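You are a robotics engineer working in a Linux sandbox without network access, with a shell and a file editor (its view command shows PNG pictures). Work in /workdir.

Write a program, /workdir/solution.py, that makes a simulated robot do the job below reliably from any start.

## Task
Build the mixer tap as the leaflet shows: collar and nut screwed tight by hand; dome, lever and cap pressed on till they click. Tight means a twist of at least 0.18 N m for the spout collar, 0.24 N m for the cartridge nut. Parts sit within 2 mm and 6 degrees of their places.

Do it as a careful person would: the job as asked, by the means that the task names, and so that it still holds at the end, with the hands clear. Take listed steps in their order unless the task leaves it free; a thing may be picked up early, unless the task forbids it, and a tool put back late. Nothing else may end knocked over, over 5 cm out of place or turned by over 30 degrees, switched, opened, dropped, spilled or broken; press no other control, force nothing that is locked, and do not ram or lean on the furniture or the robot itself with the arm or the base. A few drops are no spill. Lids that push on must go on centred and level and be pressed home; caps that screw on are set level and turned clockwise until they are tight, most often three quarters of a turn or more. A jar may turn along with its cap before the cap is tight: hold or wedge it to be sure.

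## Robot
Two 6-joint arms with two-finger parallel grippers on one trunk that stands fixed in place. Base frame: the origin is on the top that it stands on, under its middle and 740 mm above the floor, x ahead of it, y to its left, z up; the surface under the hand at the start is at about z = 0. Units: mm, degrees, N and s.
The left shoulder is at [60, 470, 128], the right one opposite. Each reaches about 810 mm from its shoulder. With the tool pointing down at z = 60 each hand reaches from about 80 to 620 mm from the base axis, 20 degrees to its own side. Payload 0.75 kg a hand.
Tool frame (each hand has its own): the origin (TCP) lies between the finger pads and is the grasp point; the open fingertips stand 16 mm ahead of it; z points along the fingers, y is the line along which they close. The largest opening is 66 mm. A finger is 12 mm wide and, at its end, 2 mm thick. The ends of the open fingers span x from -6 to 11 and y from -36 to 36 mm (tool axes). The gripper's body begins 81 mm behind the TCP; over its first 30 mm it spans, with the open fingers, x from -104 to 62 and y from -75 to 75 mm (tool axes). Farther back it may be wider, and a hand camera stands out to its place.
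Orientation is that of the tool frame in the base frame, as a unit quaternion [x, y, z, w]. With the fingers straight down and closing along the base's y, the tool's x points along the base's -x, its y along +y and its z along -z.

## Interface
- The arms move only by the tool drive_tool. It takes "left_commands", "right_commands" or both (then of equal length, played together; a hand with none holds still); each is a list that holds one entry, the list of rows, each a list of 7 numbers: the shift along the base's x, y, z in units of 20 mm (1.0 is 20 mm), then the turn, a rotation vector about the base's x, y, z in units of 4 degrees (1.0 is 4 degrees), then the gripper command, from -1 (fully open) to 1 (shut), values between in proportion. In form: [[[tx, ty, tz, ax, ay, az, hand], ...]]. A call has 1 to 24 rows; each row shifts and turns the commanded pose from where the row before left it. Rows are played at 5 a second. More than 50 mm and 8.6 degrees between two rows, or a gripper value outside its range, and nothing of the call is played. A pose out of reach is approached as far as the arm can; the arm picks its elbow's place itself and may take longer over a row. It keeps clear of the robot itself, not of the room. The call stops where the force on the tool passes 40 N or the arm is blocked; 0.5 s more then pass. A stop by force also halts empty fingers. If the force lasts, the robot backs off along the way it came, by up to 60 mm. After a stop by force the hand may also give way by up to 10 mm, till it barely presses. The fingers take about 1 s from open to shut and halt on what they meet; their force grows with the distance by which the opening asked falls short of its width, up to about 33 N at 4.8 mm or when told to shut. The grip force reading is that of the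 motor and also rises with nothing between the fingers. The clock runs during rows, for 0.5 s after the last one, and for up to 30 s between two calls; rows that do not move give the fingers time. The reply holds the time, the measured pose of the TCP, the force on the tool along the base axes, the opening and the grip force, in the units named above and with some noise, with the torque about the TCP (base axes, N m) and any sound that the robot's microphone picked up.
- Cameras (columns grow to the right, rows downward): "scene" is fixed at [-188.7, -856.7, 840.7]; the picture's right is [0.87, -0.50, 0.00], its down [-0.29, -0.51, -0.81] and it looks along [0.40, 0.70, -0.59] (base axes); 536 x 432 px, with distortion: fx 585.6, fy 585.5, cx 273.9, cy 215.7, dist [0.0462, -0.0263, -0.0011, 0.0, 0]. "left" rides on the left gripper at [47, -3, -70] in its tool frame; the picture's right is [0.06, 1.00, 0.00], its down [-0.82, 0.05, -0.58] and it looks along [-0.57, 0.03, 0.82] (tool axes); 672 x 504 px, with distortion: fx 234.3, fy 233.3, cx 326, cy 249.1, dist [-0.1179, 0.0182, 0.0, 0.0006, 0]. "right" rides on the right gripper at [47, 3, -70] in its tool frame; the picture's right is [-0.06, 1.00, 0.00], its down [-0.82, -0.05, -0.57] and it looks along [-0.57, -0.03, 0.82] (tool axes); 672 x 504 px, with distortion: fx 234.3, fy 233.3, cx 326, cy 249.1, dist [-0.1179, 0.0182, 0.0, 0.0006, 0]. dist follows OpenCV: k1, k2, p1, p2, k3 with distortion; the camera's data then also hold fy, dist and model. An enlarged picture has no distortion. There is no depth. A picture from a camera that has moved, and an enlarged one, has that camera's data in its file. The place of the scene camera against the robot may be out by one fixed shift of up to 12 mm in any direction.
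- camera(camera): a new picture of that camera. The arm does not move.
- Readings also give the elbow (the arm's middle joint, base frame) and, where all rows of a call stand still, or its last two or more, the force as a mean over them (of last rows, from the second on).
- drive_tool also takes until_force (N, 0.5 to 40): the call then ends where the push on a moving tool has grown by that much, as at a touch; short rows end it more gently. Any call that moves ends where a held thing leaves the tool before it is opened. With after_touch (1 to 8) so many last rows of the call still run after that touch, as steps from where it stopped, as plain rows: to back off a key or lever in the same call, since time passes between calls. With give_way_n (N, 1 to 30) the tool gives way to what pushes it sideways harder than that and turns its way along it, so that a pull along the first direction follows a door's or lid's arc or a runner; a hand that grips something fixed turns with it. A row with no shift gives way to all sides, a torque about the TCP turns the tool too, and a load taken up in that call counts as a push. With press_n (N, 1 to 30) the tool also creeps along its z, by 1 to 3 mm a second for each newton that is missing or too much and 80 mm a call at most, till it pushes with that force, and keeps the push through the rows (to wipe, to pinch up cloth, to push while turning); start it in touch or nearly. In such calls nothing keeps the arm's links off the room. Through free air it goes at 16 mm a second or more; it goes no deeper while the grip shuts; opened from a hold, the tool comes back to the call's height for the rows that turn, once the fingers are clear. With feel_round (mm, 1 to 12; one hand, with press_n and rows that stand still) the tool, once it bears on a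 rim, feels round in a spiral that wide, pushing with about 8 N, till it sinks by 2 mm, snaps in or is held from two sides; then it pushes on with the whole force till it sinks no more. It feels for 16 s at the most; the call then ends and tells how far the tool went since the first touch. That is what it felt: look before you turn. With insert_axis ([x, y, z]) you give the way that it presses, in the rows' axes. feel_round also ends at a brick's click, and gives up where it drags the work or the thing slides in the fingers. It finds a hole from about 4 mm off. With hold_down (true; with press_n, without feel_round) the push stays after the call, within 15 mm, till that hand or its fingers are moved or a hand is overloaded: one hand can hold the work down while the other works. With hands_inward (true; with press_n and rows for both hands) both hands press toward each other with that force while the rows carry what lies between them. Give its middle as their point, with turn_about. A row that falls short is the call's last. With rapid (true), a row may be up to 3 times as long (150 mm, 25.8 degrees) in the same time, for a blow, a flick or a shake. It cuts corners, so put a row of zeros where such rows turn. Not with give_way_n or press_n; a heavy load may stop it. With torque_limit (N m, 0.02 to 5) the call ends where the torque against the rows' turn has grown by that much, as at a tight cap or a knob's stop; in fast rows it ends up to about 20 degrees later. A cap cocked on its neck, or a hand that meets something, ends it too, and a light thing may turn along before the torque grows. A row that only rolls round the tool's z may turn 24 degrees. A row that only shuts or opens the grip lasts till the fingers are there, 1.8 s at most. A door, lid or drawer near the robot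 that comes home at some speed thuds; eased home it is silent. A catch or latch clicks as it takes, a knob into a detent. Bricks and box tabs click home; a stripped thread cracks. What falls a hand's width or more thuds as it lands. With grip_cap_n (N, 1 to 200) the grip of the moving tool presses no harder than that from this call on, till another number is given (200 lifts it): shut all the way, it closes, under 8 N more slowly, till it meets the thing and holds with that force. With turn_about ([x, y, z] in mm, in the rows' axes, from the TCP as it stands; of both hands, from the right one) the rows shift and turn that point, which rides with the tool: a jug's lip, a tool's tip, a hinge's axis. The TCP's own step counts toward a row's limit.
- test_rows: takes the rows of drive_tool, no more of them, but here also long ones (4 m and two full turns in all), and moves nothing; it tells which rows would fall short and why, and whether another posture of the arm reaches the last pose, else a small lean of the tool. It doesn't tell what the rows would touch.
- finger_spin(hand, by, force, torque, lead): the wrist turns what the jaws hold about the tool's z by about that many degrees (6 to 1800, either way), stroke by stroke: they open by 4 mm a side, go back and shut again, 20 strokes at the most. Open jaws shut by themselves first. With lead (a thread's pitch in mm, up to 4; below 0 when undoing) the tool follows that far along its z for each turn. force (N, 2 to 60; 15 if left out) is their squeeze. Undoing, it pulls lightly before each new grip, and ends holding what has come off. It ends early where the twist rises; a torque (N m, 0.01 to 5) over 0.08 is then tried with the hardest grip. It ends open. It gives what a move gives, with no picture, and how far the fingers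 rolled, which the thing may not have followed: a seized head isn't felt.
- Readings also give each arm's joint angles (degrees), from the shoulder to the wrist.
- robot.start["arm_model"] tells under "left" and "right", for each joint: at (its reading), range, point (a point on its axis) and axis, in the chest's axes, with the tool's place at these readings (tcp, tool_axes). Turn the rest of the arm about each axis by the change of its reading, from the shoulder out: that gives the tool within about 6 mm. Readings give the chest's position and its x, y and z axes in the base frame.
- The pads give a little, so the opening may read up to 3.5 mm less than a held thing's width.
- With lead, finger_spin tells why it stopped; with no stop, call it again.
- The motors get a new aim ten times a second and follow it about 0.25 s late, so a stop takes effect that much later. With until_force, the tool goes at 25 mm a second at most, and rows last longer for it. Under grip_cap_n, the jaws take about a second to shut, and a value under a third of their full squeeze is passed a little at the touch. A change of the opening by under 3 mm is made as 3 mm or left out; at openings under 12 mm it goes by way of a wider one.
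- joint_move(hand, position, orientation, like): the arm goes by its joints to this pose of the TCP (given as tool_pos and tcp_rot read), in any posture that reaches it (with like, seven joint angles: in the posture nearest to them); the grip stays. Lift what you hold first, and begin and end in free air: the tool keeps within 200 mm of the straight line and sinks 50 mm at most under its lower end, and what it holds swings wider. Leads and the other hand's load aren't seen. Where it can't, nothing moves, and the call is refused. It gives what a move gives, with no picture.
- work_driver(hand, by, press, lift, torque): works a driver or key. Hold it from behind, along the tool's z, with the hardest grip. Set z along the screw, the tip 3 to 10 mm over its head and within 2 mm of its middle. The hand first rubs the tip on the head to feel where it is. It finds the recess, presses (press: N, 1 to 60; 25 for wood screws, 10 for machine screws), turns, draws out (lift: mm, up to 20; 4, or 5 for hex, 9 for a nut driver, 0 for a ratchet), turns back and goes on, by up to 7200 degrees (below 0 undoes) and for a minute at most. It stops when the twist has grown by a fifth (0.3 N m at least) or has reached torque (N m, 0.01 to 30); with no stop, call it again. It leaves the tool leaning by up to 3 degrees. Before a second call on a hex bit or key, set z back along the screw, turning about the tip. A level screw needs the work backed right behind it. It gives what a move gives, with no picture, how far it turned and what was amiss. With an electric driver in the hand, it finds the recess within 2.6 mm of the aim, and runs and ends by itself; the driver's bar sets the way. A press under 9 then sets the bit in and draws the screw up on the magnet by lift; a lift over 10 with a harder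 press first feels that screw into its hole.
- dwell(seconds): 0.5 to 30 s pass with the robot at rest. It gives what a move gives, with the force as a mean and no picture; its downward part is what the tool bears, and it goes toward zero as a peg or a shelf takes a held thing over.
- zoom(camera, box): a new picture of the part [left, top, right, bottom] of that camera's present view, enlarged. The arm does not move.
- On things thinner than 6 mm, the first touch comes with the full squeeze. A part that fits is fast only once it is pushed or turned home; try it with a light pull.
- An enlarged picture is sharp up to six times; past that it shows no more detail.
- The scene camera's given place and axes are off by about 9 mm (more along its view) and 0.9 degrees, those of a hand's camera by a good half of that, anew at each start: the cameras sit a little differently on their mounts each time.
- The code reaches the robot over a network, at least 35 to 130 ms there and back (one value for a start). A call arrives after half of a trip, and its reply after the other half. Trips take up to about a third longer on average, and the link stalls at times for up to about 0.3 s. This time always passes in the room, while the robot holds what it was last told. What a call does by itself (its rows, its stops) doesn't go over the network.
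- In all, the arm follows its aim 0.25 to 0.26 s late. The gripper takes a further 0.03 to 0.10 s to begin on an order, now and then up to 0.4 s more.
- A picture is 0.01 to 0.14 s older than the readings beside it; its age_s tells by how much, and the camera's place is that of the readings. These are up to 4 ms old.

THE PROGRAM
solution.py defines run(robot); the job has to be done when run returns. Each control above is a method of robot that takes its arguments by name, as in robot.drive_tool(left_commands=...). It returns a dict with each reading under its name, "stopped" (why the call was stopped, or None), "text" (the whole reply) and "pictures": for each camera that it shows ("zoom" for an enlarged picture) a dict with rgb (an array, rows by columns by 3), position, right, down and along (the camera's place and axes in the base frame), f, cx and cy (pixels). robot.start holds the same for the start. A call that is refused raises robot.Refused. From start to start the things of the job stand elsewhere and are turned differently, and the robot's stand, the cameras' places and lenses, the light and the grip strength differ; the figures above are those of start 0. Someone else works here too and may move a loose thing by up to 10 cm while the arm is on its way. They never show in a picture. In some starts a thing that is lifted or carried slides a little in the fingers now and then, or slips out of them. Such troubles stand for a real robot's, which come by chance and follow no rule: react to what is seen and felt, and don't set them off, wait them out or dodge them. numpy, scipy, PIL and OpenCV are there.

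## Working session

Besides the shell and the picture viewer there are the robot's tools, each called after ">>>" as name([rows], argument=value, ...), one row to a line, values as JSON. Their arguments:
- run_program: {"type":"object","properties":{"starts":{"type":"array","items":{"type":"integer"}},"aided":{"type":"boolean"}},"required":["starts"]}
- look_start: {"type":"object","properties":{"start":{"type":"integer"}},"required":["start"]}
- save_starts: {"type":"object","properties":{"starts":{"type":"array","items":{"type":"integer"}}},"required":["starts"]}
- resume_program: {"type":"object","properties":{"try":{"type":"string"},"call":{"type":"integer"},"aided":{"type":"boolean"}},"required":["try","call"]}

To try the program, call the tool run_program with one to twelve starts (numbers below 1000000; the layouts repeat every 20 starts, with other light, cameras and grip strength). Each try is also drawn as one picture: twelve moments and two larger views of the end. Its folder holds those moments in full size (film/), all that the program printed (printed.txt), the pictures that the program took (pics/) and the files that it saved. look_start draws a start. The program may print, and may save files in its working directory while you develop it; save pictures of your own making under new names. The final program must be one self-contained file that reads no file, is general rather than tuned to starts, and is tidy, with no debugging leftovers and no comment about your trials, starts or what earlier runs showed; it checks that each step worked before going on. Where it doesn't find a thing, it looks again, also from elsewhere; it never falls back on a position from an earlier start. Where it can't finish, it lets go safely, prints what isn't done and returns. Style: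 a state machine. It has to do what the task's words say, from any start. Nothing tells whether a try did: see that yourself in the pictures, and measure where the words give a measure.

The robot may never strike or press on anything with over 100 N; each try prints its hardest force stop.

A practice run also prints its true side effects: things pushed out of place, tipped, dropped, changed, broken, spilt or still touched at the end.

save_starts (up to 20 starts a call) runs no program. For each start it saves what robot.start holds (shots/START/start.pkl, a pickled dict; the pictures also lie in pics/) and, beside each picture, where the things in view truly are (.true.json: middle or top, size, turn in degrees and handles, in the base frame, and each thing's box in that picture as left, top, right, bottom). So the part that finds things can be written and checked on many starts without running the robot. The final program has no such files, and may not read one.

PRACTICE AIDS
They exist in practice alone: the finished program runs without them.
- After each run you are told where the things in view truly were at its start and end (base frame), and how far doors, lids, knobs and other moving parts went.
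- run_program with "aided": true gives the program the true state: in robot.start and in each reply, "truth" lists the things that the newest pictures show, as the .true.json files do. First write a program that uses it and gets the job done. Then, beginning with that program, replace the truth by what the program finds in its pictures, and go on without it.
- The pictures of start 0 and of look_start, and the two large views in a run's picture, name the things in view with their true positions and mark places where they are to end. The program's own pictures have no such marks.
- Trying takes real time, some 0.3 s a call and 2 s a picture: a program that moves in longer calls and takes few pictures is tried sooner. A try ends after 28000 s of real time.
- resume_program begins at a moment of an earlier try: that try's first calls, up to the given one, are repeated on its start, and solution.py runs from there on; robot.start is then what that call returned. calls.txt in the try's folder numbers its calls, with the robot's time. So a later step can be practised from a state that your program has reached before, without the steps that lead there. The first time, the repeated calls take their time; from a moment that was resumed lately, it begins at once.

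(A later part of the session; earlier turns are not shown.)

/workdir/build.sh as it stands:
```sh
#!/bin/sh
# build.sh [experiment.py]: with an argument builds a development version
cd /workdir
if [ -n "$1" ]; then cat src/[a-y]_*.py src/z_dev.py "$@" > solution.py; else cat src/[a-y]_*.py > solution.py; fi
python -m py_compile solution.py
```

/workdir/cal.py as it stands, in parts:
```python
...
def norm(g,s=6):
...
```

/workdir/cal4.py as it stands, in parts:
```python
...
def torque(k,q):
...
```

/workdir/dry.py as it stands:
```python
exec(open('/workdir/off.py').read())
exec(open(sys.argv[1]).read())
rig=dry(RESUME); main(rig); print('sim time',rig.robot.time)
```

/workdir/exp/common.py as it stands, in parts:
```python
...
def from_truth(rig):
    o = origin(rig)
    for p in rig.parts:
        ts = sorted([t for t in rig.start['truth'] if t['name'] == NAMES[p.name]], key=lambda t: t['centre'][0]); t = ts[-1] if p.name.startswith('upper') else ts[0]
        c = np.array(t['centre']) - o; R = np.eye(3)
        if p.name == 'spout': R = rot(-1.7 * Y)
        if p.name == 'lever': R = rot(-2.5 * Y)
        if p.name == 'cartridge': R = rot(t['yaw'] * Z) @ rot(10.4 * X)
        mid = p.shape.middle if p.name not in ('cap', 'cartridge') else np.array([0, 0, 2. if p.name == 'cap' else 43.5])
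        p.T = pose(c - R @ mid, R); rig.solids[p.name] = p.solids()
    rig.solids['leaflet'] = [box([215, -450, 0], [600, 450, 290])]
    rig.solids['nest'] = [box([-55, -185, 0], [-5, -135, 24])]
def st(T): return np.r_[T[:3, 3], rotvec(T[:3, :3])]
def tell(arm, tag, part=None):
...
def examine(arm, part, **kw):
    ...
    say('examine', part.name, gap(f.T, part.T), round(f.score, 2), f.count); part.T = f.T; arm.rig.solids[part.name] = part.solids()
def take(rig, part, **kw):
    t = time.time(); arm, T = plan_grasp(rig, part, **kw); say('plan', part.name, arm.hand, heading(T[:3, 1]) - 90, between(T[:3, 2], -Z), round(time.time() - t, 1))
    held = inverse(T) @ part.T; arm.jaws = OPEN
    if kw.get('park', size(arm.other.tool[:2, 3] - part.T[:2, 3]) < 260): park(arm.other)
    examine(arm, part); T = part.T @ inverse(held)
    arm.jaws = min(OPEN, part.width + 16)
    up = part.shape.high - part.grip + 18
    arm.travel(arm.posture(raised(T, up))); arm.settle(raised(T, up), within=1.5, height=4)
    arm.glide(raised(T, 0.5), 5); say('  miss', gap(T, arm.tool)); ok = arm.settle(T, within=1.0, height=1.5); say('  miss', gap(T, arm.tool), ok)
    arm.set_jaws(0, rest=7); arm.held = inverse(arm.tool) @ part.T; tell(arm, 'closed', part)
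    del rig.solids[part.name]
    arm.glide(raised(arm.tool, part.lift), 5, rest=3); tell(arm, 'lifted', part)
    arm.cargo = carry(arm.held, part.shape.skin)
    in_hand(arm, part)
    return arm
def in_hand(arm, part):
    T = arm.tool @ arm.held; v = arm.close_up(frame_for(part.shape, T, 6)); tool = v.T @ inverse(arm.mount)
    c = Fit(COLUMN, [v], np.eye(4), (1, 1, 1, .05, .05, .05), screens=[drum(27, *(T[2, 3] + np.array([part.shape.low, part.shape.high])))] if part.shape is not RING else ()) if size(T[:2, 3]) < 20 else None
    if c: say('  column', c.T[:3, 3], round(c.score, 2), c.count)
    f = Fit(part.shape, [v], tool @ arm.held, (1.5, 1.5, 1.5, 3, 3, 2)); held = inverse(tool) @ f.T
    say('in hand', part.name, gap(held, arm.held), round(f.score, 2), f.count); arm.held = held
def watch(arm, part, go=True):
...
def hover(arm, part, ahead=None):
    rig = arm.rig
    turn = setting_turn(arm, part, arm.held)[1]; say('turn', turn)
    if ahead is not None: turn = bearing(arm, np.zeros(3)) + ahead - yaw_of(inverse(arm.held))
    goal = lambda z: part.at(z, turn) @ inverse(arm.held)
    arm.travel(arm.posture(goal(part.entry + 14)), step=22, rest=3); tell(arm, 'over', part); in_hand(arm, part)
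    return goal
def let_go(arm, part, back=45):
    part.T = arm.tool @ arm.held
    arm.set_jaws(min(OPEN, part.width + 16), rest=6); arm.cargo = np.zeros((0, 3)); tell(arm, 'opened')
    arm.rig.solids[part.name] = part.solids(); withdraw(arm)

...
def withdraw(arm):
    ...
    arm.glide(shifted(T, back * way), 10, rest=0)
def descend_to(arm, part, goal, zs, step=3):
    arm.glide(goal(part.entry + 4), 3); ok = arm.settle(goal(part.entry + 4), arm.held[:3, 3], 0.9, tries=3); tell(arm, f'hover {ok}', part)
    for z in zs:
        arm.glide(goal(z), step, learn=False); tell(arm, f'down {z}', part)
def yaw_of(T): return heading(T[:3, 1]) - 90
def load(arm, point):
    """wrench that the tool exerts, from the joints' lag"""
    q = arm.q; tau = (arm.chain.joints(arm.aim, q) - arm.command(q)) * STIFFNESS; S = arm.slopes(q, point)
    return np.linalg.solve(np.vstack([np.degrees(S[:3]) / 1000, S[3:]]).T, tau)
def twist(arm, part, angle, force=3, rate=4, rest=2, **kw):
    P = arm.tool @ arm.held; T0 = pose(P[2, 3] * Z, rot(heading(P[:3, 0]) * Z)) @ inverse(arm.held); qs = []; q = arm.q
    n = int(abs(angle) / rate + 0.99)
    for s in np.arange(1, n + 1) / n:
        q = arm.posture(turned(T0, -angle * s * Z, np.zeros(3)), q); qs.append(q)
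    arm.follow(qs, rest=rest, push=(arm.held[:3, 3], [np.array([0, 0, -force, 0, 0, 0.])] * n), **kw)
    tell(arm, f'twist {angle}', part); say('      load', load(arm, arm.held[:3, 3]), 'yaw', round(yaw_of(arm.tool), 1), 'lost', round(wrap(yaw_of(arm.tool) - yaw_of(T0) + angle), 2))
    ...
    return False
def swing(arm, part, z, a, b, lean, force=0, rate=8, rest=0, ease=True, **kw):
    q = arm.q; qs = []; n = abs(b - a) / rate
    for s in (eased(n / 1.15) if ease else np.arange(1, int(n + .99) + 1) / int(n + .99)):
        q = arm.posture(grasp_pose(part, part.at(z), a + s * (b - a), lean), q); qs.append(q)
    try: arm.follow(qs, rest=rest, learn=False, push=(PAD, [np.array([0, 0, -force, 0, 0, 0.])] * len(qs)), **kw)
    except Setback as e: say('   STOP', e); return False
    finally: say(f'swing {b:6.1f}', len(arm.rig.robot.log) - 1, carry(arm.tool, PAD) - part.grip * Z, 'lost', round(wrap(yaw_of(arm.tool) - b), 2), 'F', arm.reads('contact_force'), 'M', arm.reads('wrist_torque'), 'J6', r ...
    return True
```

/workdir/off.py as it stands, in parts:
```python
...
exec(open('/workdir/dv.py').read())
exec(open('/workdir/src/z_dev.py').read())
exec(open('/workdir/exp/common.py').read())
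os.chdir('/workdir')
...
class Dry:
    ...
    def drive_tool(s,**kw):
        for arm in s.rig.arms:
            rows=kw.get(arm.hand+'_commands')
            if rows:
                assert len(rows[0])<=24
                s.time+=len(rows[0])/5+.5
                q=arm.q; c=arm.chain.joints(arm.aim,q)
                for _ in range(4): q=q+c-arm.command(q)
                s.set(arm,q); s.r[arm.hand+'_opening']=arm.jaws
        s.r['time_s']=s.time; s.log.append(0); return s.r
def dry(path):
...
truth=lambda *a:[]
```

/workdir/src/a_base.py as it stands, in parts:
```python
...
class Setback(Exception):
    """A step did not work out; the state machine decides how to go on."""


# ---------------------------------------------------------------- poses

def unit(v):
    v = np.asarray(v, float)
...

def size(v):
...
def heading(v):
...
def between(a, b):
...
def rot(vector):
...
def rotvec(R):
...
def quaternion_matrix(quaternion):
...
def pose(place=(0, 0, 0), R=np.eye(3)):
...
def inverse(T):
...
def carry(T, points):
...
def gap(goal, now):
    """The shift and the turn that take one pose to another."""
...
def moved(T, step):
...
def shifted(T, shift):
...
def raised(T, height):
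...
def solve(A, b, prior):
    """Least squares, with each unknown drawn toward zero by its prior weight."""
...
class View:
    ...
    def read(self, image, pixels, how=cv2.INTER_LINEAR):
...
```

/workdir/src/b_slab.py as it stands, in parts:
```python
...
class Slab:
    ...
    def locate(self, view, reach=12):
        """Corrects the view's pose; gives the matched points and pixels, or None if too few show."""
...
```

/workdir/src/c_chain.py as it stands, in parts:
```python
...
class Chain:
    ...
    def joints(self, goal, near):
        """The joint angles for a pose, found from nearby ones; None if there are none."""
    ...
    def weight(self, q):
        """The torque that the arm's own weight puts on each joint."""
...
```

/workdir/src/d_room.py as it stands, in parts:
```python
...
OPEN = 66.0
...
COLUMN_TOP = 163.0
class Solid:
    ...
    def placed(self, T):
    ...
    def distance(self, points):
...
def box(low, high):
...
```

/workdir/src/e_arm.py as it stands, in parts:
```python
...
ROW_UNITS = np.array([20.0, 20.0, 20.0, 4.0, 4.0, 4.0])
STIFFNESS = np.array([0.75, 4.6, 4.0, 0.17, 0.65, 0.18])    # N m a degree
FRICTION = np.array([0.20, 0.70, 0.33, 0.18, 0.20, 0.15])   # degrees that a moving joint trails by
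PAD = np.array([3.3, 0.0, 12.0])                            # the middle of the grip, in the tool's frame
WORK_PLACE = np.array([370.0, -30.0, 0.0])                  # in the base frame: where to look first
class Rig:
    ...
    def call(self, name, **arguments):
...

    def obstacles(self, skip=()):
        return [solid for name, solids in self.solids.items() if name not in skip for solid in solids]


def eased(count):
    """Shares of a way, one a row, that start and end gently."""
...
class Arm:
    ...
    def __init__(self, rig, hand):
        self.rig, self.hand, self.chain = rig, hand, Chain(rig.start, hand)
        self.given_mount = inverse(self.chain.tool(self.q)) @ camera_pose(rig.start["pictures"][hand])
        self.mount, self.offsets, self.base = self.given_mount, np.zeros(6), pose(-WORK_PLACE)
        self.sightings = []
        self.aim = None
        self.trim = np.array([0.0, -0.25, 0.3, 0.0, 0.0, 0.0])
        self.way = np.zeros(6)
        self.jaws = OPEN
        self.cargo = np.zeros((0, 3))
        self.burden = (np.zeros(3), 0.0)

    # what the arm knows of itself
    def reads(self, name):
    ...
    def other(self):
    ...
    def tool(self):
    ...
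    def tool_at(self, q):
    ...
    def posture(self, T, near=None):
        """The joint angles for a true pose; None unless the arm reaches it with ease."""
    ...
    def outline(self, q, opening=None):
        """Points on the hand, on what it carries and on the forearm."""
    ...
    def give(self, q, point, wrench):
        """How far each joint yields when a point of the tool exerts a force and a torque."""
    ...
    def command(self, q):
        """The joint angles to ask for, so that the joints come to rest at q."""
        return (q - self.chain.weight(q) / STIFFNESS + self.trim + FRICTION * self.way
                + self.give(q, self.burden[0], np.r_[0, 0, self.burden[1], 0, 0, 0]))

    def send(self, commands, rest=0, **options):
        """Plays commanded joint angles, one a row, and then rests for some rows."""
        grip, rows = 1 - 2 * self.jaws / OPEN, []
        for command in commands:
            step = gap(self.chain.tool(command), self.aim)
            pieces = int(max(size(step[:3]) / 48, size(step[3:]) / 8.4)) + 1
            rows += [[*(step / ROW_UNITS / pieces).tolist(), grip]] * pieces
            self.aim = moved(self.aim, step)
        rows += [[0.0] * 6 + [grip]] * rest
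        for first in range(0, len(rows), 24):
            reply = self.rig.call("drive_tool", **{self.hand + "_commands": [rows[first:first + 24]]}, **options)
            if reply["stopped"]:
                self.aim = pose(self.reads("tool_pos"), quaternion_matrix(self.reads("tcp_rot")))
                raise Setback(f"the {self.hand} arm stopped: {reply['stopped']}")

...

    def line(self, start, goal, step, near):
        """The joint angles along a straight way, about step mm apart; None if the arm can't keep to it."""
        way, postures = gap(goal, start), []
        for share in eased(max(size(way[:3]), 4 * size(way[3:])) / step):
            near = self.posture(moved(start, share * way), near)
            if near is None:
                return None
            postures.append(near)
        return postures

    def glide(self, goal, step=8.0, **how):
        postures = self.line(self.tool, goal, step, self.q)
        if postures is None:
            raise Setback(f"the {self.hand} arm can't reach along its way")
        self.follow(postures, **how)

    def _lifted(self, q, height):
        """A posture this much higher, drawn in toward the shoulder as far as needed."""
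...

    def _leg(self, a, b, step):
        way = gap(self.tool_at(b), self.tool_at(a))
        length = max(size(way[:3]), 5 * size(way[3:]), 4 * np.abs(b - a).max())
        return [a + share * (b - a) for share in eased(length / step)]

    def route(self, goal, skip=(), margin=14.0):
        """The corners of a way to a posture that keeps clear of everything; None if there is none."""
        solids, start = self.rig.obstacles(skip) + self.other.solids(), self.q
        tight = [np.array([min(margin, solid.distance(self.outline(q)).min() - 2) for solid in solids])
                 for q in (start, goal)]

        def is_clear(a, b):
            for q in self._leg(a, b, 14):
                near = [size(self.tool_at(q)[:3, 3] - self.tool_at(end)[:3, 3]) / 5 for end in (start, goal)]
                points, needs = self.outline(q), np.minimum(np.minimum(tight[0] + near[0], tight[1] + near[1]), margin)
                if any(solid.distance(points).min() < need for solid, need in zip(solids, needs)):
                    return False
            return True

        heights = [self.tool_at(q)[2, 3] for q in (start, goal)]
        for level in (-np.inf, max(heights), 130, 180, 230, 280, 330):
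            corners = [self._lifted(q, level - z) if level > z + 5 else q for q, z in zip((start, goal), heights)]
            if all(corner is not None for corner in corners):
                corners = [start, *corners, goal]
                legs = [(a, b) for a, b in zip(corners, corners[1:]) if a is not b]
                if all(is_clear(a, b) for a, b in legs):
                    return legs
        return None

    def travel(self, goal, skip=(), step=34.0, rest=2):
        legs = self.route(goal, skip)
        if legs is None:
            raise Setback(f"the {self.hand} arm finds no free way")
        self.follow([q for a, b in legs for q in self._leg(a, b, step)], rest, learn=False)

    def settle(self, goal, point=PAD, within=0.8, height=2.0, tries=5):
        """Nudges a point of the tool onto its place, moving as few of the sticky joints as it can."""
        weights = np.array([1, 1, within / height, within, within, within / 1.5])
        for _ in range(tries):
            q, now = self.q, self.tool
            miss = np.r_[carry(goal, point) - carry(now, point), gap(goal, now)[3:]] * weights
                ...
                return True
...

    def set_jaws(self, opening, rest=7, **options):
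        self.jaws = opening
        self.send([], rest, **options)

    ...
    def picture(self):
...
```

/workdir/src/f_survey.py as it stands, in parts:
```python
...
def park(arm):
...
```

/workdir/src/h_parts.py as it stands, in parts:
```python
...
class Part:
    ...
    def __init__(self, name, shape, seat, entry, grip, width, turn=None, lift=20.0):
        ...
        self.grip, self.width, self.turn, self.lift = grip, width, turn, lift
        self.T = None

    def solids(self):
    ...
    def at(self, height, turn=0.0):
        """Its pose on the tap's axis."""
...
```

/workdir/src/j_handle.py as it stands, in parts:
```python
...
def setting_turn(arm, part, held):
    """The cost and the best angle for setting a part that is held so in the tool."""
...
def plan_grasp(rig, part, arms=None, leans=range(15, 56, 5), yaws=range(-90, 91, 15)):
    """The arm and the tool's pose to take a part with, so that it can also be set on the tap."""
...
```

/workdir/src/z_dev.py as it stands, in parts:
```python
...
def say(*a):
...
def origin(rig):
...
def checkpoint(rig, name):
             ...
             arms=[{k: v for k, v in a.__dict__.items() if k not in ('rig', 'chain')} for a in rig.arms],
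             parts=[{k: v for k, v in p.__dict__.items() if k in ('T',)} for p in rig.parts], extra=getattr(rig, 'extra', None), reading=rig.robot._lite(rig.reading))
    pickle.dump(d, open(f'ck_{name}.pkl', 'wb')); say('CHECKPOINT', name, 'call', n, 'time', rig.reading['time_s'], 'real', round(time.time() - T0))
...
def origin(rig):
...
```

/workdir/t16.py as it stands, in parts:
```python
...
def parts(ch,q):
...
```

View /workdir/v/m.png

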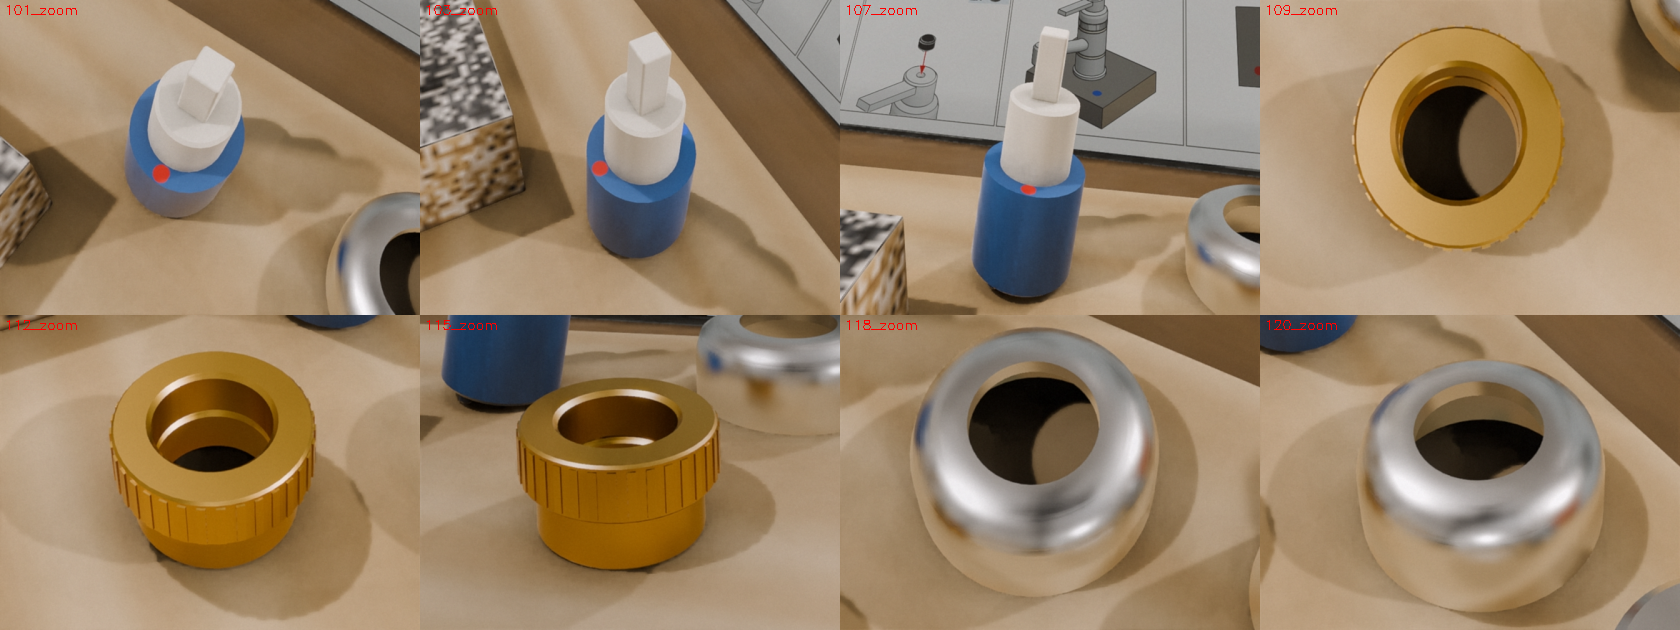

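```bash
cd /workdir && cp -r src src_old1 && python - <<'E'
import re
s=open('src/e_arm.py').read()
s=s.replace('''STIFFNESS = np.array([0.75, 4.6, 4.0, 0.17, 0.65, 0.18])    # N m a degree
FRICTION = np.array([0.20, 0.70, 0.33, 0.18, 0.20, 0.15])   # degrees that a moving joint trails by
''','''STIFFNESS = np.array([0.75, 4.6, 4.0, 1.0, 0.65, 0.18])     # N m a degree
FRICTION = np.array([0.18, 0.62, 0.30, 0.08, 0.20, 0.17])   # degrees that a moving joint trails by
SLOWNESS = np.array([0.3, 0.0, 0.0, 0.05, 0.45, 0.2])       # rows that it trails the quickest one by
SAG = np.array([0.0, -0.1, 0.17, 0.0, 0.0, 0.0])            # degrees beyond what the arm's weight explains
''')
s=s.replace('''        self.trim = np.array([0.0, -0.25, 0.3, 0.0, 0.0, 0.0])
''','''        self.trim = np.zeros(6)
''')
s=s.replace('''        self.burden = (np.zeros(3), 0.0)
''','''        self.held = None
''')
s=s.replace('''        return (q - self.chain.weight(q) / STIFFNESS + self.trim + FRICTION * self.way
                + self.give(q, self.burden[0], np.r_[0, 0, self.burden[1], 0, 0, 0]))
''','''        return q - self.chain.weight(q) / STIFFNESS + SAG + self.trim + FRICTION * self.way
''')
a=s.index('    def send(self'); b=s.index('    def line(self')
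s=s[:a]+'''    def play(self, steps, **options):
        """Plays changes of the commanded pose, one a row; gives the sounds that were heard."""
        grip, sounds = 1 - 2 * self.jaws / OPEN, ""
        rows = [[*(step / ROW_UNITS).tolist(), grip] for step in steps]
        for step in steps:
            self.aim = moved(self.aim, step)
        for first in range(0, len(rows), 24):
            reply = self.rig.call("drive_tool", **{self.hand + "_commands": [rows[first:first + 24]]}, **options)
            sounds += reply["text"]
            if reply["stopped"]:
                self.aim = pose(self.reads("tool_pos"), quaternion_matrix(self.reads("tcp_rot")))
                raise Stopped(f"the {self.hand} arm stopped: {reply['stopped']}")
        return sounds

    def send(self, commands, rest=0, wait=0, **options):
        """Plays commanded joint angles, one a row, with still rows before and after."""
        steps, aim = [np.zeros(6)] * wait, self.aim
        for command in commands:
            step = gap(self.chain.tool(command), aim)
            pieces = int(max(size(step[:3]) / 48, size(step[3:]) / 8.4)) + 1
            steps, aim = steps + [step / pieces] * pieces, moved(aim, step)
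        return self.play(steps + [np.zeros(6)] * rest, **options)

    def nudge(self, shift, rows=2, rest=1, **options):
        """Shifts the commanded pose without turning it, which the arm follows most closely."""
        step = np.r_[self.base[:3, :3].T @ shift, 0, 0, 0] / rows
        return self.play([step] * rows + [np.zeros(6)] * rest, **options)

    def follow(self, postures, rest=2, push=None, **options):
        """Goes through these joint angles, one a row, making up for sag, friction and slowness.

        push is a point of the tool, and for each row the force and torque that it is to exert.
        """
        path, commands = [self.q, *postures, postures[-1]], []
        for k, (before, q, after) in enumerate(zip(path, path[1:], path[2:])):
            self.way = np.where(np.abs(q - before) > 0.004, np.sign(q - before), self.way)
            lead = SLOWNESS * (after - q)
            commands.append(self.command(q) + lead + (self.give(q, push[0], push[1][k]) if push else 0))
        return self.send(commands, rest, **options)

'''+s[b:]
s=s.replace('''        self.follow(postures, **how)
''','''        return self.follow(postures, **how)
''')
s=s.replace('''        self.follow([q for a, b in legs for q in self._leg(a, b, step)], rest, learn=False)
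''','''        self.trim = np.zeros(6)
        self.follow([q for a, b in legs for q in self._leg(a, b, step)], rest)
''')
a=s.index('    def settle(self'); b=s.index('    def set_jaws')
s=s[:a]+'''    def come_down(self, goal, point, within, drop=12.0, tries=4):
        """Brings a point of the tool down onto its place in shrinking steps, so that no joint turns back."""
        place = carry(goal, point)
        q = self.posture(goal, self.q)
        if q is None:
            raise Setback(f"the {self.hand} arm can't reach its place")
        slopes = self.slopes(q, point)
        side = unit(slopes[:3, 0])
        side *= np.sign(np.linalg.solve(slopes, np.r_[-Z, 0, 0, 0])[0] + 1e-9)
        self.glide(shifted(goal, (drop + 5) * Z - 4 * side), 6, rest=0)
        self.glide(shifted(goal, (drop - 2) * Z - 2.5 * side), 6, rest=1)
        for _ in range(tries):
            miss = place - carry(self.tool, point)
            for _ in range(7):
                if miss[2] > -within[1]:
                    break
                share = 0.6 if miss[2] < -4 else 0.9
                self.nudge(miss - (1 - share) * (miss[2] * Z + max(0, miss @ side) * side))
                miss = place - carry(self.tool, point)
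                say('        miss', miss, 'side', round(miss @ side, 2))
            if size(miss[:2]) < within[0] and abs(miss[2]) < 2 * within[1]:
                self.way = np.sign(np.linalg.solve(slopes, np.r_[0.3 * side - Z, 0, 0, 0]))
                self.trim += self.chain.joints(self.aim, q) - self.command(self.q)
                return True
            self.nudge(miss + (drop + 12) * Z - 8 * side, rest=0)
            self.nudge(-14 * Z + 5.5 * side, rows=3)
        return False

'''+s[b:]
s=s.replace('''        self.jaws = opening
        self.send([], rest, **options)''','''        self.jaws = opening
        return self.send([], rest, **options)''')
s=s.replace('''    def obstacles(self, skip=()):''','''    def tap_moved(self, change):
        """Keeps the frame on the tap: change takes the old coordinates to the new ones."""
        fixed = {"slab", "column"} | {part.name for part in self.parts if part.mounted}
        for arm in self.arms:
            arm.base = change @ arm.base
        for name in set(self.solids) - fixed:
            self.solids[name] = [solid.placed(change) for solid in self.solids[name]]
        for part in self.parts:
            if part.T is not None and not part.mounted:
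                part.T = change @ part.T

    def obstacles(self, skip=()):''')
open('src/e_arm.py','w').write(s)
s=open('src/a_base.py').read()
s=s.replace('''how to go on."""
''','''how to go on."""


class Stopped(Setback):
    """A move was cut short by a force or a torque."""
''')
open('src/a_base.py','w').write(s)
s=open('src/h_parts.py').read()
s=s.replace("        self.T = None\n","        self.T, self.mounted = None, False\n")
open('src/h_parts.py','w').write(s)
s=open('src/z_dev.py').read()
s=s.replace("if k in ('T',)}","if k in ('T', 'mounted')}")
open('src/z_dev.py','w').write(s)
E
cat runs/019_start0/log.txt | tail -32; python - <<'E'
import pickle
l=pickle.load(open('/workdir/runs/019_start0/log.pkl','rb'))
print(l[5][2]['text']); print(l[5][2].keys())
E
```

```text
swing   -7.8 48 [  3.56   2.38 152.47] lost -0.21 F [-1.8  6.3 -1.1] M [-0.07 -0.06 -0.04] J6 0.69 open 65.9
closed       49 part [  0.    0.  148.5   0.    0.    0. ] F [-2.5  3.3  4.3] M [0.12 0.12 0.07] open 50.4 32.8
swing -107.8 50 [ -5.52  -1.79 151.49] lost -1.23 F [-7.7  6.1  2.3] M [-0.09 -0.34  0.11] J6 0.34 open 50.4
  collar [ -1.83   0.46 148.15] 0.39 [([367.0, -9.0, 156.0], 46.0)]
swing   -7.8 53 [  5.     3.01 152.  ] lost -0.48 F [-1.6  5.9 -1.5] M [-0.08 -0.01 -0.07] J6 1.14 open 65.9
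closed       54 part [  0.   0. 148.   0.   0.   0.] F [-3.   6.6  0.4] M [0.04 0.11 0.  ] open 50.2 33.7
   # 55 drive_tool stopped in row 9 (left hand): the torque grew by the amount asked; the commanded pose is now the measured one
   STOP the left arm stopped: stopped in row 9 (left hand): the torque grew by the amount asked; the commanded pose is now the measured one
swing -107.8 55 [  2.14   2.31 151.73] lost 70.25 F [-1.4  3.7 -3. ] M [-0.33  0.12 -0.3 ] J6 -0.01 open 50.2
  collar [ -0.35   1.12 145.1 ] 0.4 [([366.0, -8.0, 156.0], 16.0)]
CHECKPOINT collar_stop call 206 time 514.8 real 698
swing  -39.5 57 [  3.16   1.22 151.86] lost 1.13 F [ 0.3 -1.6 -0.8] M [ 0.43 -0.08  0.3 ] J6 -1.32 open 50.2
swing  -41.5 58 [  3.44   0.83 151.86] lost 1.58 F [ 0.4 -3.  -0.4] M [ 0.32 -0.05  0.27] J6 -2.02 open 50.2
swing  -43.5 59 [  3.23   0.59 151.86] lost 1.43 F [ 1.9 -4.7 -1.2] M [ 0.38 -0.19  0.29] J6 -1.9 open 50.2
swing  -45.5 60 [  2.97   0.34 151.79] lost 1.52 F [ 1.5 -4.2 -1.8] M [ 0.39 -0.19  0.36] J6 -2.13 open 50.2
swing  -47.5 61 [  2.76   0.18 151.83] lost 1.23 F [ 3.2 -4.6 -0.7] M [ 0.3  -0.25  0.35] J6 -1.61 open 50.2
swing  -49.5 62 [  2.74  -0.47 151.48] lost 1.61 F [-1.8  0.2  2. ] M [ 0.25 -0.13  0.36] J6 -1.94 open 50.2
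swing  -51.5 63 [  2.69  -0.64 151.65] lost 1.8 F [ 1.8 -3.2 -2.4] M [ 0.25 -0.12  0.33] J6 -2.21 open 50.2
swing  -53.5 64 [  2.37  -0.8  151.64] lost 1.59 F [ 1.9 -5.  -1.6] M [ 0.31 -0.12  0.34] J6 -1.91 open 50.2
swing  -55.5 65 [  2.3   -1.2  151.39] lost 1.92 F [ 0.2 -1.3  4.8] M [ 0.32 -0.1   0.4 ] J6 -2.24 open 50.2
swing  -57.5 66 [  2.28  -1.21 151.37] lost 2.49 F [-0.4 -1.6 -0.1] M [ 0.14 -0.18  0.5 ] J6 -2.87 open 50.2
swing  -59.5 67 [  1.76  -0.91 151.33] lost 2.82 F [-1.2  0.5 -1.7] M [-0.01 -0.23  0.56] J6 -3.3 open 50.2
swing  -61.5 68 [  1.6   -0.86 151.43] lost 2.84 F [-1.6 -0.1 -0.5] M [ 0.1  -0.22  0.6 ] J6 -3.22 open 50.2
swing  -63.5 69 [  1.04  -0.75 151.33] lost 2.93 F [-2.7  0.6 -1. ] M [ 0.02 -0.28  0.62] J6 -3.32 open 50.0
swing  -65.5 70 [  0.84  -0.06 151.3 ] lost 2.56 F [-4.2  3.6 -6. ] M [ 0.04 -0.32  0.57] J6 -2.59 open 50.0
swing  -67.5 71 [  0.93  -1.62 151.61] lost 1.49 F [-2.8  2.  -6.1] M [-0.08 -0.11  0.17] J6 -1.43 open 49.6
swing  -69.5 72 [ -0.22  -2.03 151.93] lost 1.06 F [ 2.  -5.  -1.3] M [ 0.14 -0.12  0.21] J6 -0.92 open 49.1
swing  -71.5 73 [ -0.62  -2.27 152.05] lost 1.36 F [-2.3  2.4 -6.3] M [-0.06 -0.19  0.26] J6 -1.55 open 48.9
swing  -73.5 74 [ -0.82  -2.78 152.54] lost 1.33 F [-1.6  0.5 -6.3] M [-0.11 -0.17  0.27] J6 -1.33 open 48.5
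swing  -75.5 75 [ -1.    -3.28 152.61] lost 1.73 F [-4.1  2.3 -4.3] M [-0.08 -0.18  0.32] J6 -1.84 open 48.3
swing  -77.5 76 [ -1.93  -3.47 152.9 ] lost 1.9 F [ 0.  -3.1 -1.4] M [-0.03 -0.08  0.39] J6 -2.18 open 48.3
real 840 cpu 10 {'drive_tool': 809, 'n_drive_tool': 65, 'zoom': 18, 'n_zoom': 11}
time_s: 370.0
left_tool_pos: [369.6, -13.8, 180.4]
left_tcp_rot: [0.784, 0.55, -0.223, 0.182]
left_contact_force: [-1.7, 1.6, 0.9]
left_wrist_torque: [-0.07, -0.08, 0.08]
left_opening: 50.4
left_grasp_force: 32.7
left_joint angles: [48.0, 31.6, 0.0, 59.5, 29.3, 71.9, -67.0]
left_elbow: [199.0, 315.1, 352.1]
right_tool_pos: [281.9, -334.3, 250.8]
right_tcp_rot: [-0.227, 0.971, 0.049, 0.064]
right_contact_force: [2.3, 0.7, 0.2]
right_wrist_torque: [0.01, -0.09, 0.03]
right_opening: 65.9
right_grasp_force: 0.0
right_joint angles: [28.9, -24.2, 0.0, 110.0, 3.4, 85.7, 2.6]
right_elbow: [-0.1, -503.0, 426.0]
left joints allow a turn about the tool's z of: [100.0, -240.0]
chest position: [-0.0, -0.1, 128.2]
chest axes: [[1.0, 0.0, 0.0], [0.0, 1.0, 0.0], [0.0, 0.0, 1.0]]
dict_keys(['stopped', 'text', 'time_s', 'left_tool_pos', 'left_tcp_rot', 'left_contact_force', 'left_wrist_torque', 'left_opening', 'left_grasp_force', 'left_joint angles', 'left_elbow', 'right_tool_pos', 'right_tcp_rot', 'right_contact_force', 'right_wrist_torque', 'right_opening', 'right_grasp_force', 'right_joint angles', 'right_elbow', "left joints allow a turn about the tool's z of", 'chest position', 'chest axes', 'truth', 'pictures'])
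```

```bash
cd /workdir && cat >> src/f_survey.py <<'E'


def follow_tap(rig, view):
    """Moves the frame along with the tap, if this picture shows enough of the slab."""
    believed, top = view.T, COLUMN_TOP * Z
    if rig.slab.locate(view, 24) is None:
        return False
    error = view.T @ inverse(believed)
    change = pose((carry(error, top) - top) * [1, 1, 0], rot(heading(error[:3, 0]) * Z))
    say('   tap moved', change[:2, 3], round(heading(error[:3, 0]), 2), 'tilt', rotvec(error[:3, :3])[:2], 'dz', round((carry(error, top) - top)[2], 2))
    rig.tap_moved(change)
    view.T = change @ believed
    return True
E
python - <<'E'
s=open('/workdir/exp/common.py').read()
a=s.index('def take('); b=s.index('def in_hand')
s=s[:a]+'''def take(rig, part, **kw):
    t = time.time(); arm, T = plan_grasp(rig, part, **kw); say('plan', part.name, arm.hand, heading(T[:3, 1]) - 90, between(T[:3, 2], -Z), round(time.time() - t, 1))
    held = inverse(T) @ part.T; arm.jaws = OPEN
    if kw.get('park', size(arm.other.tool[:2, 3] - part.T[:2, 3]) < 260): park(arm.other)
    examine(arm, part); T = part.T @ inverse(held)
    arm.jaws = min(OPEN, part.width + 16)
    up = part.shape.high - part.grip + 18
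    arm.travel(arm.posture(raised(T, up)), rest=0)
    ok = arm.come_down(T, PAD, (1.2, 0.8), drop=up - 5); say('  miss', gap(T, arm.tool), ok)
    arm.set_jaws(0, rest=5); arm.held = inverse(arm.tool) @ part.T; tell(arm, 'closed', part)
    del rig.solids[part.name]
    arm.glide(raised(arm.tool, part.lift), 5, rest=3); tell(arm, 'lifted', part)
    arm.cargo = carry(arm.held, part.shape.skin)
    in_hand(arm, part)
    return arm
'''+s[b:]
a=s.index('def descend_to'); b=s.index('def yaw_of')
s=s[:a]+s[b:]
a=s.index('def load('); b=s.index('def swing')
s=s[:a]+s[b:]
s=s.replace("rest=rest, learn=False, push","rest=rest, push")
s=s.replace("tell(arm, 'over', part); in_hand(arm, part)","tell(arm, 'over', part); follow_tap(rig, arm.picture()); in_hand(arm, part)")
s=s.replace("part.T = arm.tool @ arm.held\n","part.T = arm.tool @ arm.held; part.mounted = True\n")
s+='''def enter(arm, part, goal, z, depth=6):
    ok = arm.come_down(goal(z + 2), arm.held[:3, 3], (0.6, 0.8)); tell(arm, f'hover {ok}', part)
    arm.nudge(-(depth + 2) * Z, rows=4); tell(arm, 'entered', part)
def tr(rig, *names):
    for n in names: say('   truth', n, [(t['centre'], t['yaw'], t['tilt'], t['foot_top_z']) for t in truth(rig, n) or []])
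'''
open('/workdir/exp/common.py','w').write(s)
E
cat > exp/e6.py <<'E'
RESUME='/workdir/runs/019_start0/ck_collar_stop.pkl'
def main(rig):
    for a in rig.arms: a.trim = np.zeros(6)
    arm = rig.arms[0]; part = rig.parts[3]
    for p in rig.parts[:4]: p.T = p.at(p.seat); p.mounted = True; rig.solids[p.name] = p.solids()
    arm.set_jaws(OPEN, rest=4); arm.cargo = np.zeros((0, 3)); follow_tap(rig, arm.picture()); withdraw(arm); follow_tap(rig, arm.picture()); park(arm)
    part = rig.parts[4]; arm = take(rig, part); goal = hover(arm, part); watch(arm, part); checkpoint(rig, 'cart_over')
    enter(arm, part, goal, 159)
    for z in (135, 121, 114, 108):
        arm.glide(goal(z), 3); tell(arm, f'down {z}', part)
    in_hand(arm, part); watch(arm, part, False); tr(rig, 'tap cartridge', 'tap body', 'tap spout', 'spout collar'); checkpoint(rig, 'cart_down')
E
sed -i 's/for _ in range(4): q=q+c-arm.command(q)/for _ in range(4): q=q+c-arm.command(q)/' off.py
cat >> off.py <<'E'
follow_tap=lambda *a:True
E
python dry.py exp/e6.py 2>&1 | tail -40
```

```text
plan cartridge right -261.1256600091842 40.38114887573894 2.0
examine cartridge [0. 0. 0. 0. 0. 0.] 0.6 100
        miss [-0.43  0.83 -5.78] side 0.93
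        miss [-0.15  0.3  -2.32] side 0.34
        miss [ 0.03  0.03 -0.23] side 0.01
  miss [ 0.02  0.03 -0.23 -0.01  0.01 -0.11] True
closed       11 part [ 108.32 -110.18   11.21   10.39    0.45    4.99] F [ 0.2 -0.3  0.6] M [-0.01  0.03 -0.02] open 0.0 0.0
lifted       12 part [ 108.32 -110.18   31.21   10.39    0.45    4.99] F [ 0.2 -0.3  0.6] M [-0.01  0.03 -0.02] open 0.0 0.0
in hand cartridge [ 0. -0.  0.  0.  0. -0.] 0.6 100
turn -90
Traceback (most recent call last):
  File "/workdir/dry.py", line 3, in <module>
    rig=dry(RESUME); main(rig); print('sim time',rig.robot.time)
                     ~~~~^^^^^
  File "<string>", line 7, in main
  File "<string>", line 55, in hover
  File "/workdir/src/e_arm.py", line 256, in travel
    raise Setback(f"the {self.hand} arm finds no free way")
Setback: the right arm finds no free way
```

```bash
cd /workdir && cat > t17.py <<'E'
exec(open('/workdir/off.py').read())
exec(open('exp/e6.py').read())
rig=dry(RESUME)
try: main(rig)
except Setback: pass
arm=rig.arms[1]; part=rig.parts[4]
goal=arm.posture(part.at(177)@inverse(arm.held)); print(goal, arm.q)
print(setting_turn(arm,part,arm.held))
names={id(s):n for n,ss in rig.solids.items() for s in ss}
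start=arm.q
heights=[arm.tool_at(q)[2,3] for q in (start,goal)]
for level in (max(heights),230,280,330):
    corners=[arm._lifted(q,level-z) if level>z+5 else q for q,z in zip((start,goal),heights)]
    print(level,[None if c is None else arm.tool_at(c)[:3,3] for c in corners])
    if any(c is None for c in corners): continue
    cs=[start,*corners,goal]
    for a,b in zip(cs,cs[1:]):
        if a is b: continue
        print('  ',sorted((round(min(s.distance(arm.outline(q)).min() for q in arm._leg(a,b,14)),1),names[id(s)]) for s in rig.obstacles())[:3])
E
python t17.py 2>&1 | tail -20
```

```text
closed       11 part [ 108.32 -110.18   11.21   10.39    0.45    4.99] F [ 0.2 -0.3  0.6] M [-0.01  0.03 -0.02] open 0.0 0.0
lifted       12 part [ 108.32 -110.18   31.21   10.39    0.45    4.99] F [ 0.2 -0.3  0.6] M [-0.01  0.03 -0.02] open 0.0 0.0
in hand cartridge [ 0. -0.  0.  0.  0. -0.] 0.6 100
turn -90
[ 63.3   29.79  47.73 -22.63  88.53  60.96] [ 23.01  30.66  79.08  46.63  66.65 -89.71]
(np.float64(0.8337615978277404), -90)
249.2770371943247 [array([ 109.92, -126.22,  249.28]), array([ -3.12,  -0.2 , 249.28])]
   [(np.float64(9.1), 'leaflet'), (np.float64(22.1), 'board'), (np.float64(25.5), 'slab')]
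   [(np.float64(-1.8), 'collar'), (np.float64(-1.3), 'column'), (np.float64(10.2), 'upper slide ring')]
230 [array([ 109.92, -126.22,  230.  ]), array([ -3.12,  -0.2 , 249.28])]
   [(np.float64(10.9), 'leaflet'), (np.float64(22.3), 'board'), (np.float64(25.5), 'slab')]
   [(np.float64(-5.0), 'collar'), (np.float64(-4.6), 'column'), (np.float64(5.4), 'upper slide ring')]
280 [array([ 109.92, -126.22,  280.  ]), array([-11.65, -12.54, 280.  ])]
   [(np.float64(5.3), 'leaflet'), (np.float64(21.9), 'board'), (np.float64(25.5), 'slab')]
   [(np.float64(26.8), 'collar'), (np.float64(27.2), 'column'), (np.float64(38.6), 'leaflet')]
   [(np.float64(18.7), 'column'), (np.float64(19.7), 'collar'), (np.float64(33.7), 'upper slide ring')]
330 [array([  86.12, -144.48,  330.  ]), array([-37.24, -49.55, 330.  ])]
   [(np.float64(9.4), 'leaflet'), (np.float64(21.6), 'board'), (np.float64(25.4), 'slab')]
   [(np.float64(82.8), 'collar'), (np.float64(83.7), 'column'), (np.float64(93.6), 'leaflet')]
   [(np.float64(18.7), 'column'), (np.float64(19.7), 'collar'), (np.float64(33.7), 'upper slide ring')]
```

```bash
cd /workdir && python - <<'E'
s=open('src/e_arm.py').read()
a=s.index('    def _leg(self'); b=s.index('    def come_down')
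s=s[:a]+'''    def _leg(self, a, b, step):
        """The joint angles between two postures: along a straight way if the arm can keep to one."""
        way = gap(self.tool_at(b), self.tool_at(a))
        shares = eased(max(size(way[:3]), 5 * size(way[3:]), 4 * np.abs(b - a).max()) / step)
        plain = [a + share * (b - a) for share in shares]
        straight = [self.posture(moved(self.tool_at(a), share * way), q) for share, q in zip(shares, plain)]
        return straight if all(p is not None and np.abs(p - q).max() < 25 for p, q in zip(straight, plain)) else plain

    def route(self, goal, skip=(), margin=14.0):
        """The legs of a way to a posture that keeps clear of everything; None if there is none."""
        solids, ends = self.rig.obstacles(skip) + self.other.solids(), (self.q, goal)
        tight = np.array([[solid.distance(points).min() - 2.5 for solid in solids] for points in map(self.outline, ends)])
        places = np.array([self.tool_at(q)[:3, 3] for q in ends])

        def is_clear(a, b):
            for q in self._leg(a, b, 16):
                away = np.linalg.norm((self.tool_at(q)[:3, 3] - places)[:, :2], axis=1, keepdims=True)
                points, needs = self.outline(q), np.minimum((tight + away / 6).min(0), margin)
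                if any(solid.distance(points).min() < need for solid, need in zip(solids, needs)):
                    return False
            return True

        for level in (-np.inf, places[:, 2].max(), 130, 180, 230, 280, 330):
            corners = [self._lifted(q, level - z) if level > z + 5 else q for q, z in zip(ends, places[:, 2])]
            if all(corner is not None for corner in corners):
                corners = [ends[0], *corners, goal]
                legs = [(a, b) for a, b in zip(corners, corners[1:]) if a is not b]
                if all(is_clear(a, b) for a, b in legs):
                    return legs
        return None

    def travel(self, goal, skip=(), step=34.0, rest=2):
        legs = None if goal is None else self.route(goal, skip)
        if legs is None:
            raise Setback(f"the {self.hand} arm finds no free way")
        self.trim = np.zeros(6)
        self.follow([q for a, b in legs for q in self._leg(a, b, step)], rest)

'''+s[b:]
open('src/e_arm.py','w').write(s)
s=open('exp/common.py').read()
s=s.replace("    rig.solids['leaflet'] = [box([215, -450, 0], [600, 450, 290])]\n","    leaflet_truth(rig)\n")
s+='''def leaflet_truth(rig):
    t = [t for t in rig.start['truth'] if t['name'] == 'mixer tap leaflet'][0]; R = rot((t['yaw'] + 90) * Z)
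    foot = pose((np.array(t['centre']) - origin(rig)) * [1, 1, 0] - 96.5 * R[:, 0], R @ rot(36 * Y))
    rig.solids['leaflet'] = [box([0, -215, -60], [100, 215, 335]).placed(foot)]
'''
open('exp/common.py','w').write(s)
E
sed -i 's/^    for a in rig.arms: a.trim = np.zeros(6)/    for a in rig.arms: a.trim = np.zeros(6)\n    leaflet_truth(rig)/' exp/e6.py; python dry.py exp/e6.py 2>&1 | tail -20
```

```text
  column [0. 0. 0.] 0.6 100
in hand cartridge [ 0. -0.  0.  0.  0. -0.] 0.6 100
  watch [ -0.  -0. 177.   0.   0. -90.] vs own [0. 0. 0. 0. 0. 0.] 0.6
        miss [-0.7   0.62 -4.02] side 0.93
        miss [-0.25  0.23 -1.61] side 0.34
        miss [ 0.    0.03 -0.16] side 0.01
hover True   20 part [ -0.    -0.03 161.16   0.01  -0.01 -89.89] F [ 0.2 -0.3  0.6] M [-0.01  0.03 -0.02] open 0.0 0.0
entered      21 part [ -0.19  -0.15 153.17   0.01  -0.01 -89.8 ] F [ 0.2 -0.3  0.6] M [-0.01  0.03 -0.02] open 0.0 0.0
down 135     22 part [ -0.  -0. 135.   0.   0. -90.] F [ 0.2 -0.3  0.6] M [-0.01  0.03 -0.02] open 0.0 0.0
down 121     23 part [ -0.  -0. 121.  -0.   0. -90.] F [ 0.2 -0.3  0.6] M [-0.01  0.03 -0.02] open 0.0 0.0
down 114     24 part [ -0.  -0. 114.  -0.   0. -90.] F [ 0.2 -0.3  0.6] M [-0.01  0.03 -0.02] open 0.0 0.0
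down 108     25 part [ -0.   0. 108.   0.   0. -90.] F [ 0.2 -0.3  0.6] M [-0.01  0.03 -0.02] open 0.0 0.0
  column [0. 0. 0.] 0.6 100
in hand cartridge [ 0. -0.  0.  0. -0.  0.] 0.6 100
  watch [ -0.   0. 108.   0.   0. -90.] vs own [0. 0. 0. 0. 0. 0.] 0.6
   truth tap cartridge []
   truth tap body []
   truth tap spout []
   truth spout collar []
sim time 55.300000000000004
```

```bash
cd /workdir && ./build.sh exp/common.py exp/e6.py
```

```text
(no output)
```

>>> resume_program(try="019_start0", call=206, aided=true)

```text
start 0: the program ran to its end; ended at 585 s after 34 calls; force stops 0; side effects: mixer cartridge is still touched; picture: runs/020_start0/film.png
truly, at the start (base frame, mm): slide ring middle [470.0, 255.0, 27.0], turned 180.0 degrees; tap spout middle [416.0, 155.0, 52.0], turned -90.0 degrees; slide ring middle [380.0, 255.0, 27.0], turned 180.0 degrees; tap cartridge middle [479.0, -133.0, 54.0], turned 5.0 degrees; spout collar middle [261.0, 224.0, 19.0], turned 115.0 degrees; cartridge nut middle [420.0, -175.0, 23.0], turned -90.0 degrees; dome cover middle [488.0, -208.0, 22.0], turned -101.0 degrees; tap lever middle [447.0, -275.0, 32.0], turned -90.0 degrees; lever cap middle [330.0, -265.0, 26.0], turned -90.0 degrees; tap body middle [370.0, -15.0, 87.0], turned -90.0 degrees; tap parts board middle [370.0, -15.0, 31.0], turned -90.0 degrees; mixer tap leaflet middle [672.0, -90.0, 133.0], turned -93.0 degrees
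truly, at the end (base frame, mm): slide ring middle [366.0, -8.0, 146.0], turned 44.0 degrees; tap spout middle [292.0, -7.0, 136.0], turned -91.0 degrees; slide ring middle [367.0, -8.0, 93.0], turned 66.0 degrees; tap cartridge middle [366.0, -7.0, 157.0], turned -90.0 degrees; spout collar middle [366.0, -8.0, 156.0], turned 16.0 degrees; cartridge nut middle [420.0, -175.0, 23.0], turned -90.0 degrees; dome cover middle [488.0, -208.0, 22.0], turned -101.0 degrees; tap lever middle [447.0, -275.0, 31.0], turned -90.0 degrees; lever cap middle [330.0, -265.0, 26.0], turned -90.0 degrees; tap body middle [366.0, -8.0, 87.0], turned -89.0 degrees; tap parts board middle [370.0, -15.0, 31.0], turned -90.0 degrees; mixer tap leaflet middle [672.0, -90.0, 133.0], turned -93.0 degrees
```

```bash
cd /workdir && cat runs/020_start0/log.txt
```

```text
   tap moved [ 3.45 -7.08] -1.3 tilt [-0.08 -0.14] dz 0.28
   tap moved [ 0.31 -0.03] -0.01 tilt [-0.08 -0.06] dz 0.16
plan cartridge right -232.80900295037557 34.093376246810024 2.2
examine cartridge [ 0.29  0.6  -0.13  0.02 -0.26  0.21] 0.62 193
        miss [ 0.19  0.47 -5.46] side 0.28
        miss [-0.25  0.06 -3.88] side 0.21
        miss [-1.05 -0.29 -3.14] side 0.41
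        miss [-0.25  0.25  0.6 ] side 0.35
  miss [-0.2   0.25  0.59 -0.03  0.38 -0.41] True
closed       15 part [ 109.82 -119.13   11.08   10.41    0.1     3.91] F [-4.7 -2.1  0.5] M [ 0.   -0.08 -0.05] open 22.5 32.6
lifted       16 part [ 106.97 -119.73   23.93   10.1     1.09    3.7 ] F [ 1.4  0.2 -2.4] M [ 0.06 -0.11 -0.1 ] open 22.5 33.2
in hand cartridge [-2.09 -0.16  0.78 -0.11 -0.81 -0.71] 0.59 162
turn -90
over         19 part [ -2.01   0.59 178.2   -0.1    0.33 -89.59] F [-2.2 -5.2 -3.1] M [ 0.12 -0.05  0.01] open 22.5 32.9
   tap moved [-0.34 -0.24] 0.1 tilt [ 0.16 -0.08] dz -0.15
  column [-0.14 -0.16 -0.26] 0.48 54
in hand cartridge [ 0.39  0.04 -0.3  -0.38  0.38 -0.79] 0.61 162
  watch [ -3.9   -1.19 177.75  -1.36   0.42 -89.42] vs own [-1.09 -1.7  -0.57 -0.53  0.53 -0.83] 0.62
CHECKPOINT cart_over call 229 time 567.5 real 970
        miss [-0.1   1.76 -1.92] side 1.11
        miss [-0.01  0.33 -0.77] side 0.2
hover True   27 part [  0.01  -0.33 161.77  -0.3    0.16 -89.89] F [3.3 5.5 2.7] M [-0.08  0.06 -0.01] open 22.5 33.0
entered      28 part [ -0.28   0.63 154.19  -0.28   0.17 -89.83] F [4.1 4.5 0.9] M [-0.1   0.07  0.  ] open 22.5 32.9
down 135     29 part [ -0.22   0.41 132.56  -0.25  -0.26 -89.85] F [2.9 3.7 1.4] M [-0.08  0.09 -0.03] open 22.5 33.1
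down 121     30 part [ -0.04  -0.05 119.48  -0.07  -0.3  -89.87] F [3.1 5.6 0.2] M [-0.11  0.06 -0.03] open 22.5 32.7
down 114     31 part [  0.18   0.03 114.32   0.2   -0.08 -90.03] F [3.5 5.5 0.9] M [-0.06  0.02 -0.03] open 22.5 33.8
down 108     32 part [  1.1    1.29 114.15   1.01  -0.04 -89.69] F [-0.7  0.  10.2] M [-0.3   0.05 -0.05] open 22.5 33.1
  column [-0.1  -0.85 -0.13] 0.33 18
in hand cartridge [-1.77  0.82  2.33 -0.65  1.51  1.13] 0.46 162
  watch [  0.25   2.55 114.73   0.4   -0.17 -92.62] vs own [-2.58 -0.84  1.93 -0.57 -1.53 -2.19] 0.57
   truth tap cartridge [([366.0, -7.0, 157.0], -90.0, 0, [114.0, 201.0])]
   truth tap body [([366.0, -8.0, 87.0], -89.0, 0, [12.0, 163.0])]
   truth tap spout [([292.0, -7.0, 136.0], -91.0, 1, [92.0, 180.0])]
   truth spout collar [([366.0, -8.0, 156.0], 16.0, 0, [149.0, 163.0])]
CHECKPOINT cart_down call 240 time 583.6 real 1072
real 1072 cpu 14 {'drive_tool': 218, 'n_drive_tool': 25, 'camera': 4, 'n_camera': 3, 'zoom': 18, 'n_zoom': 6}
```

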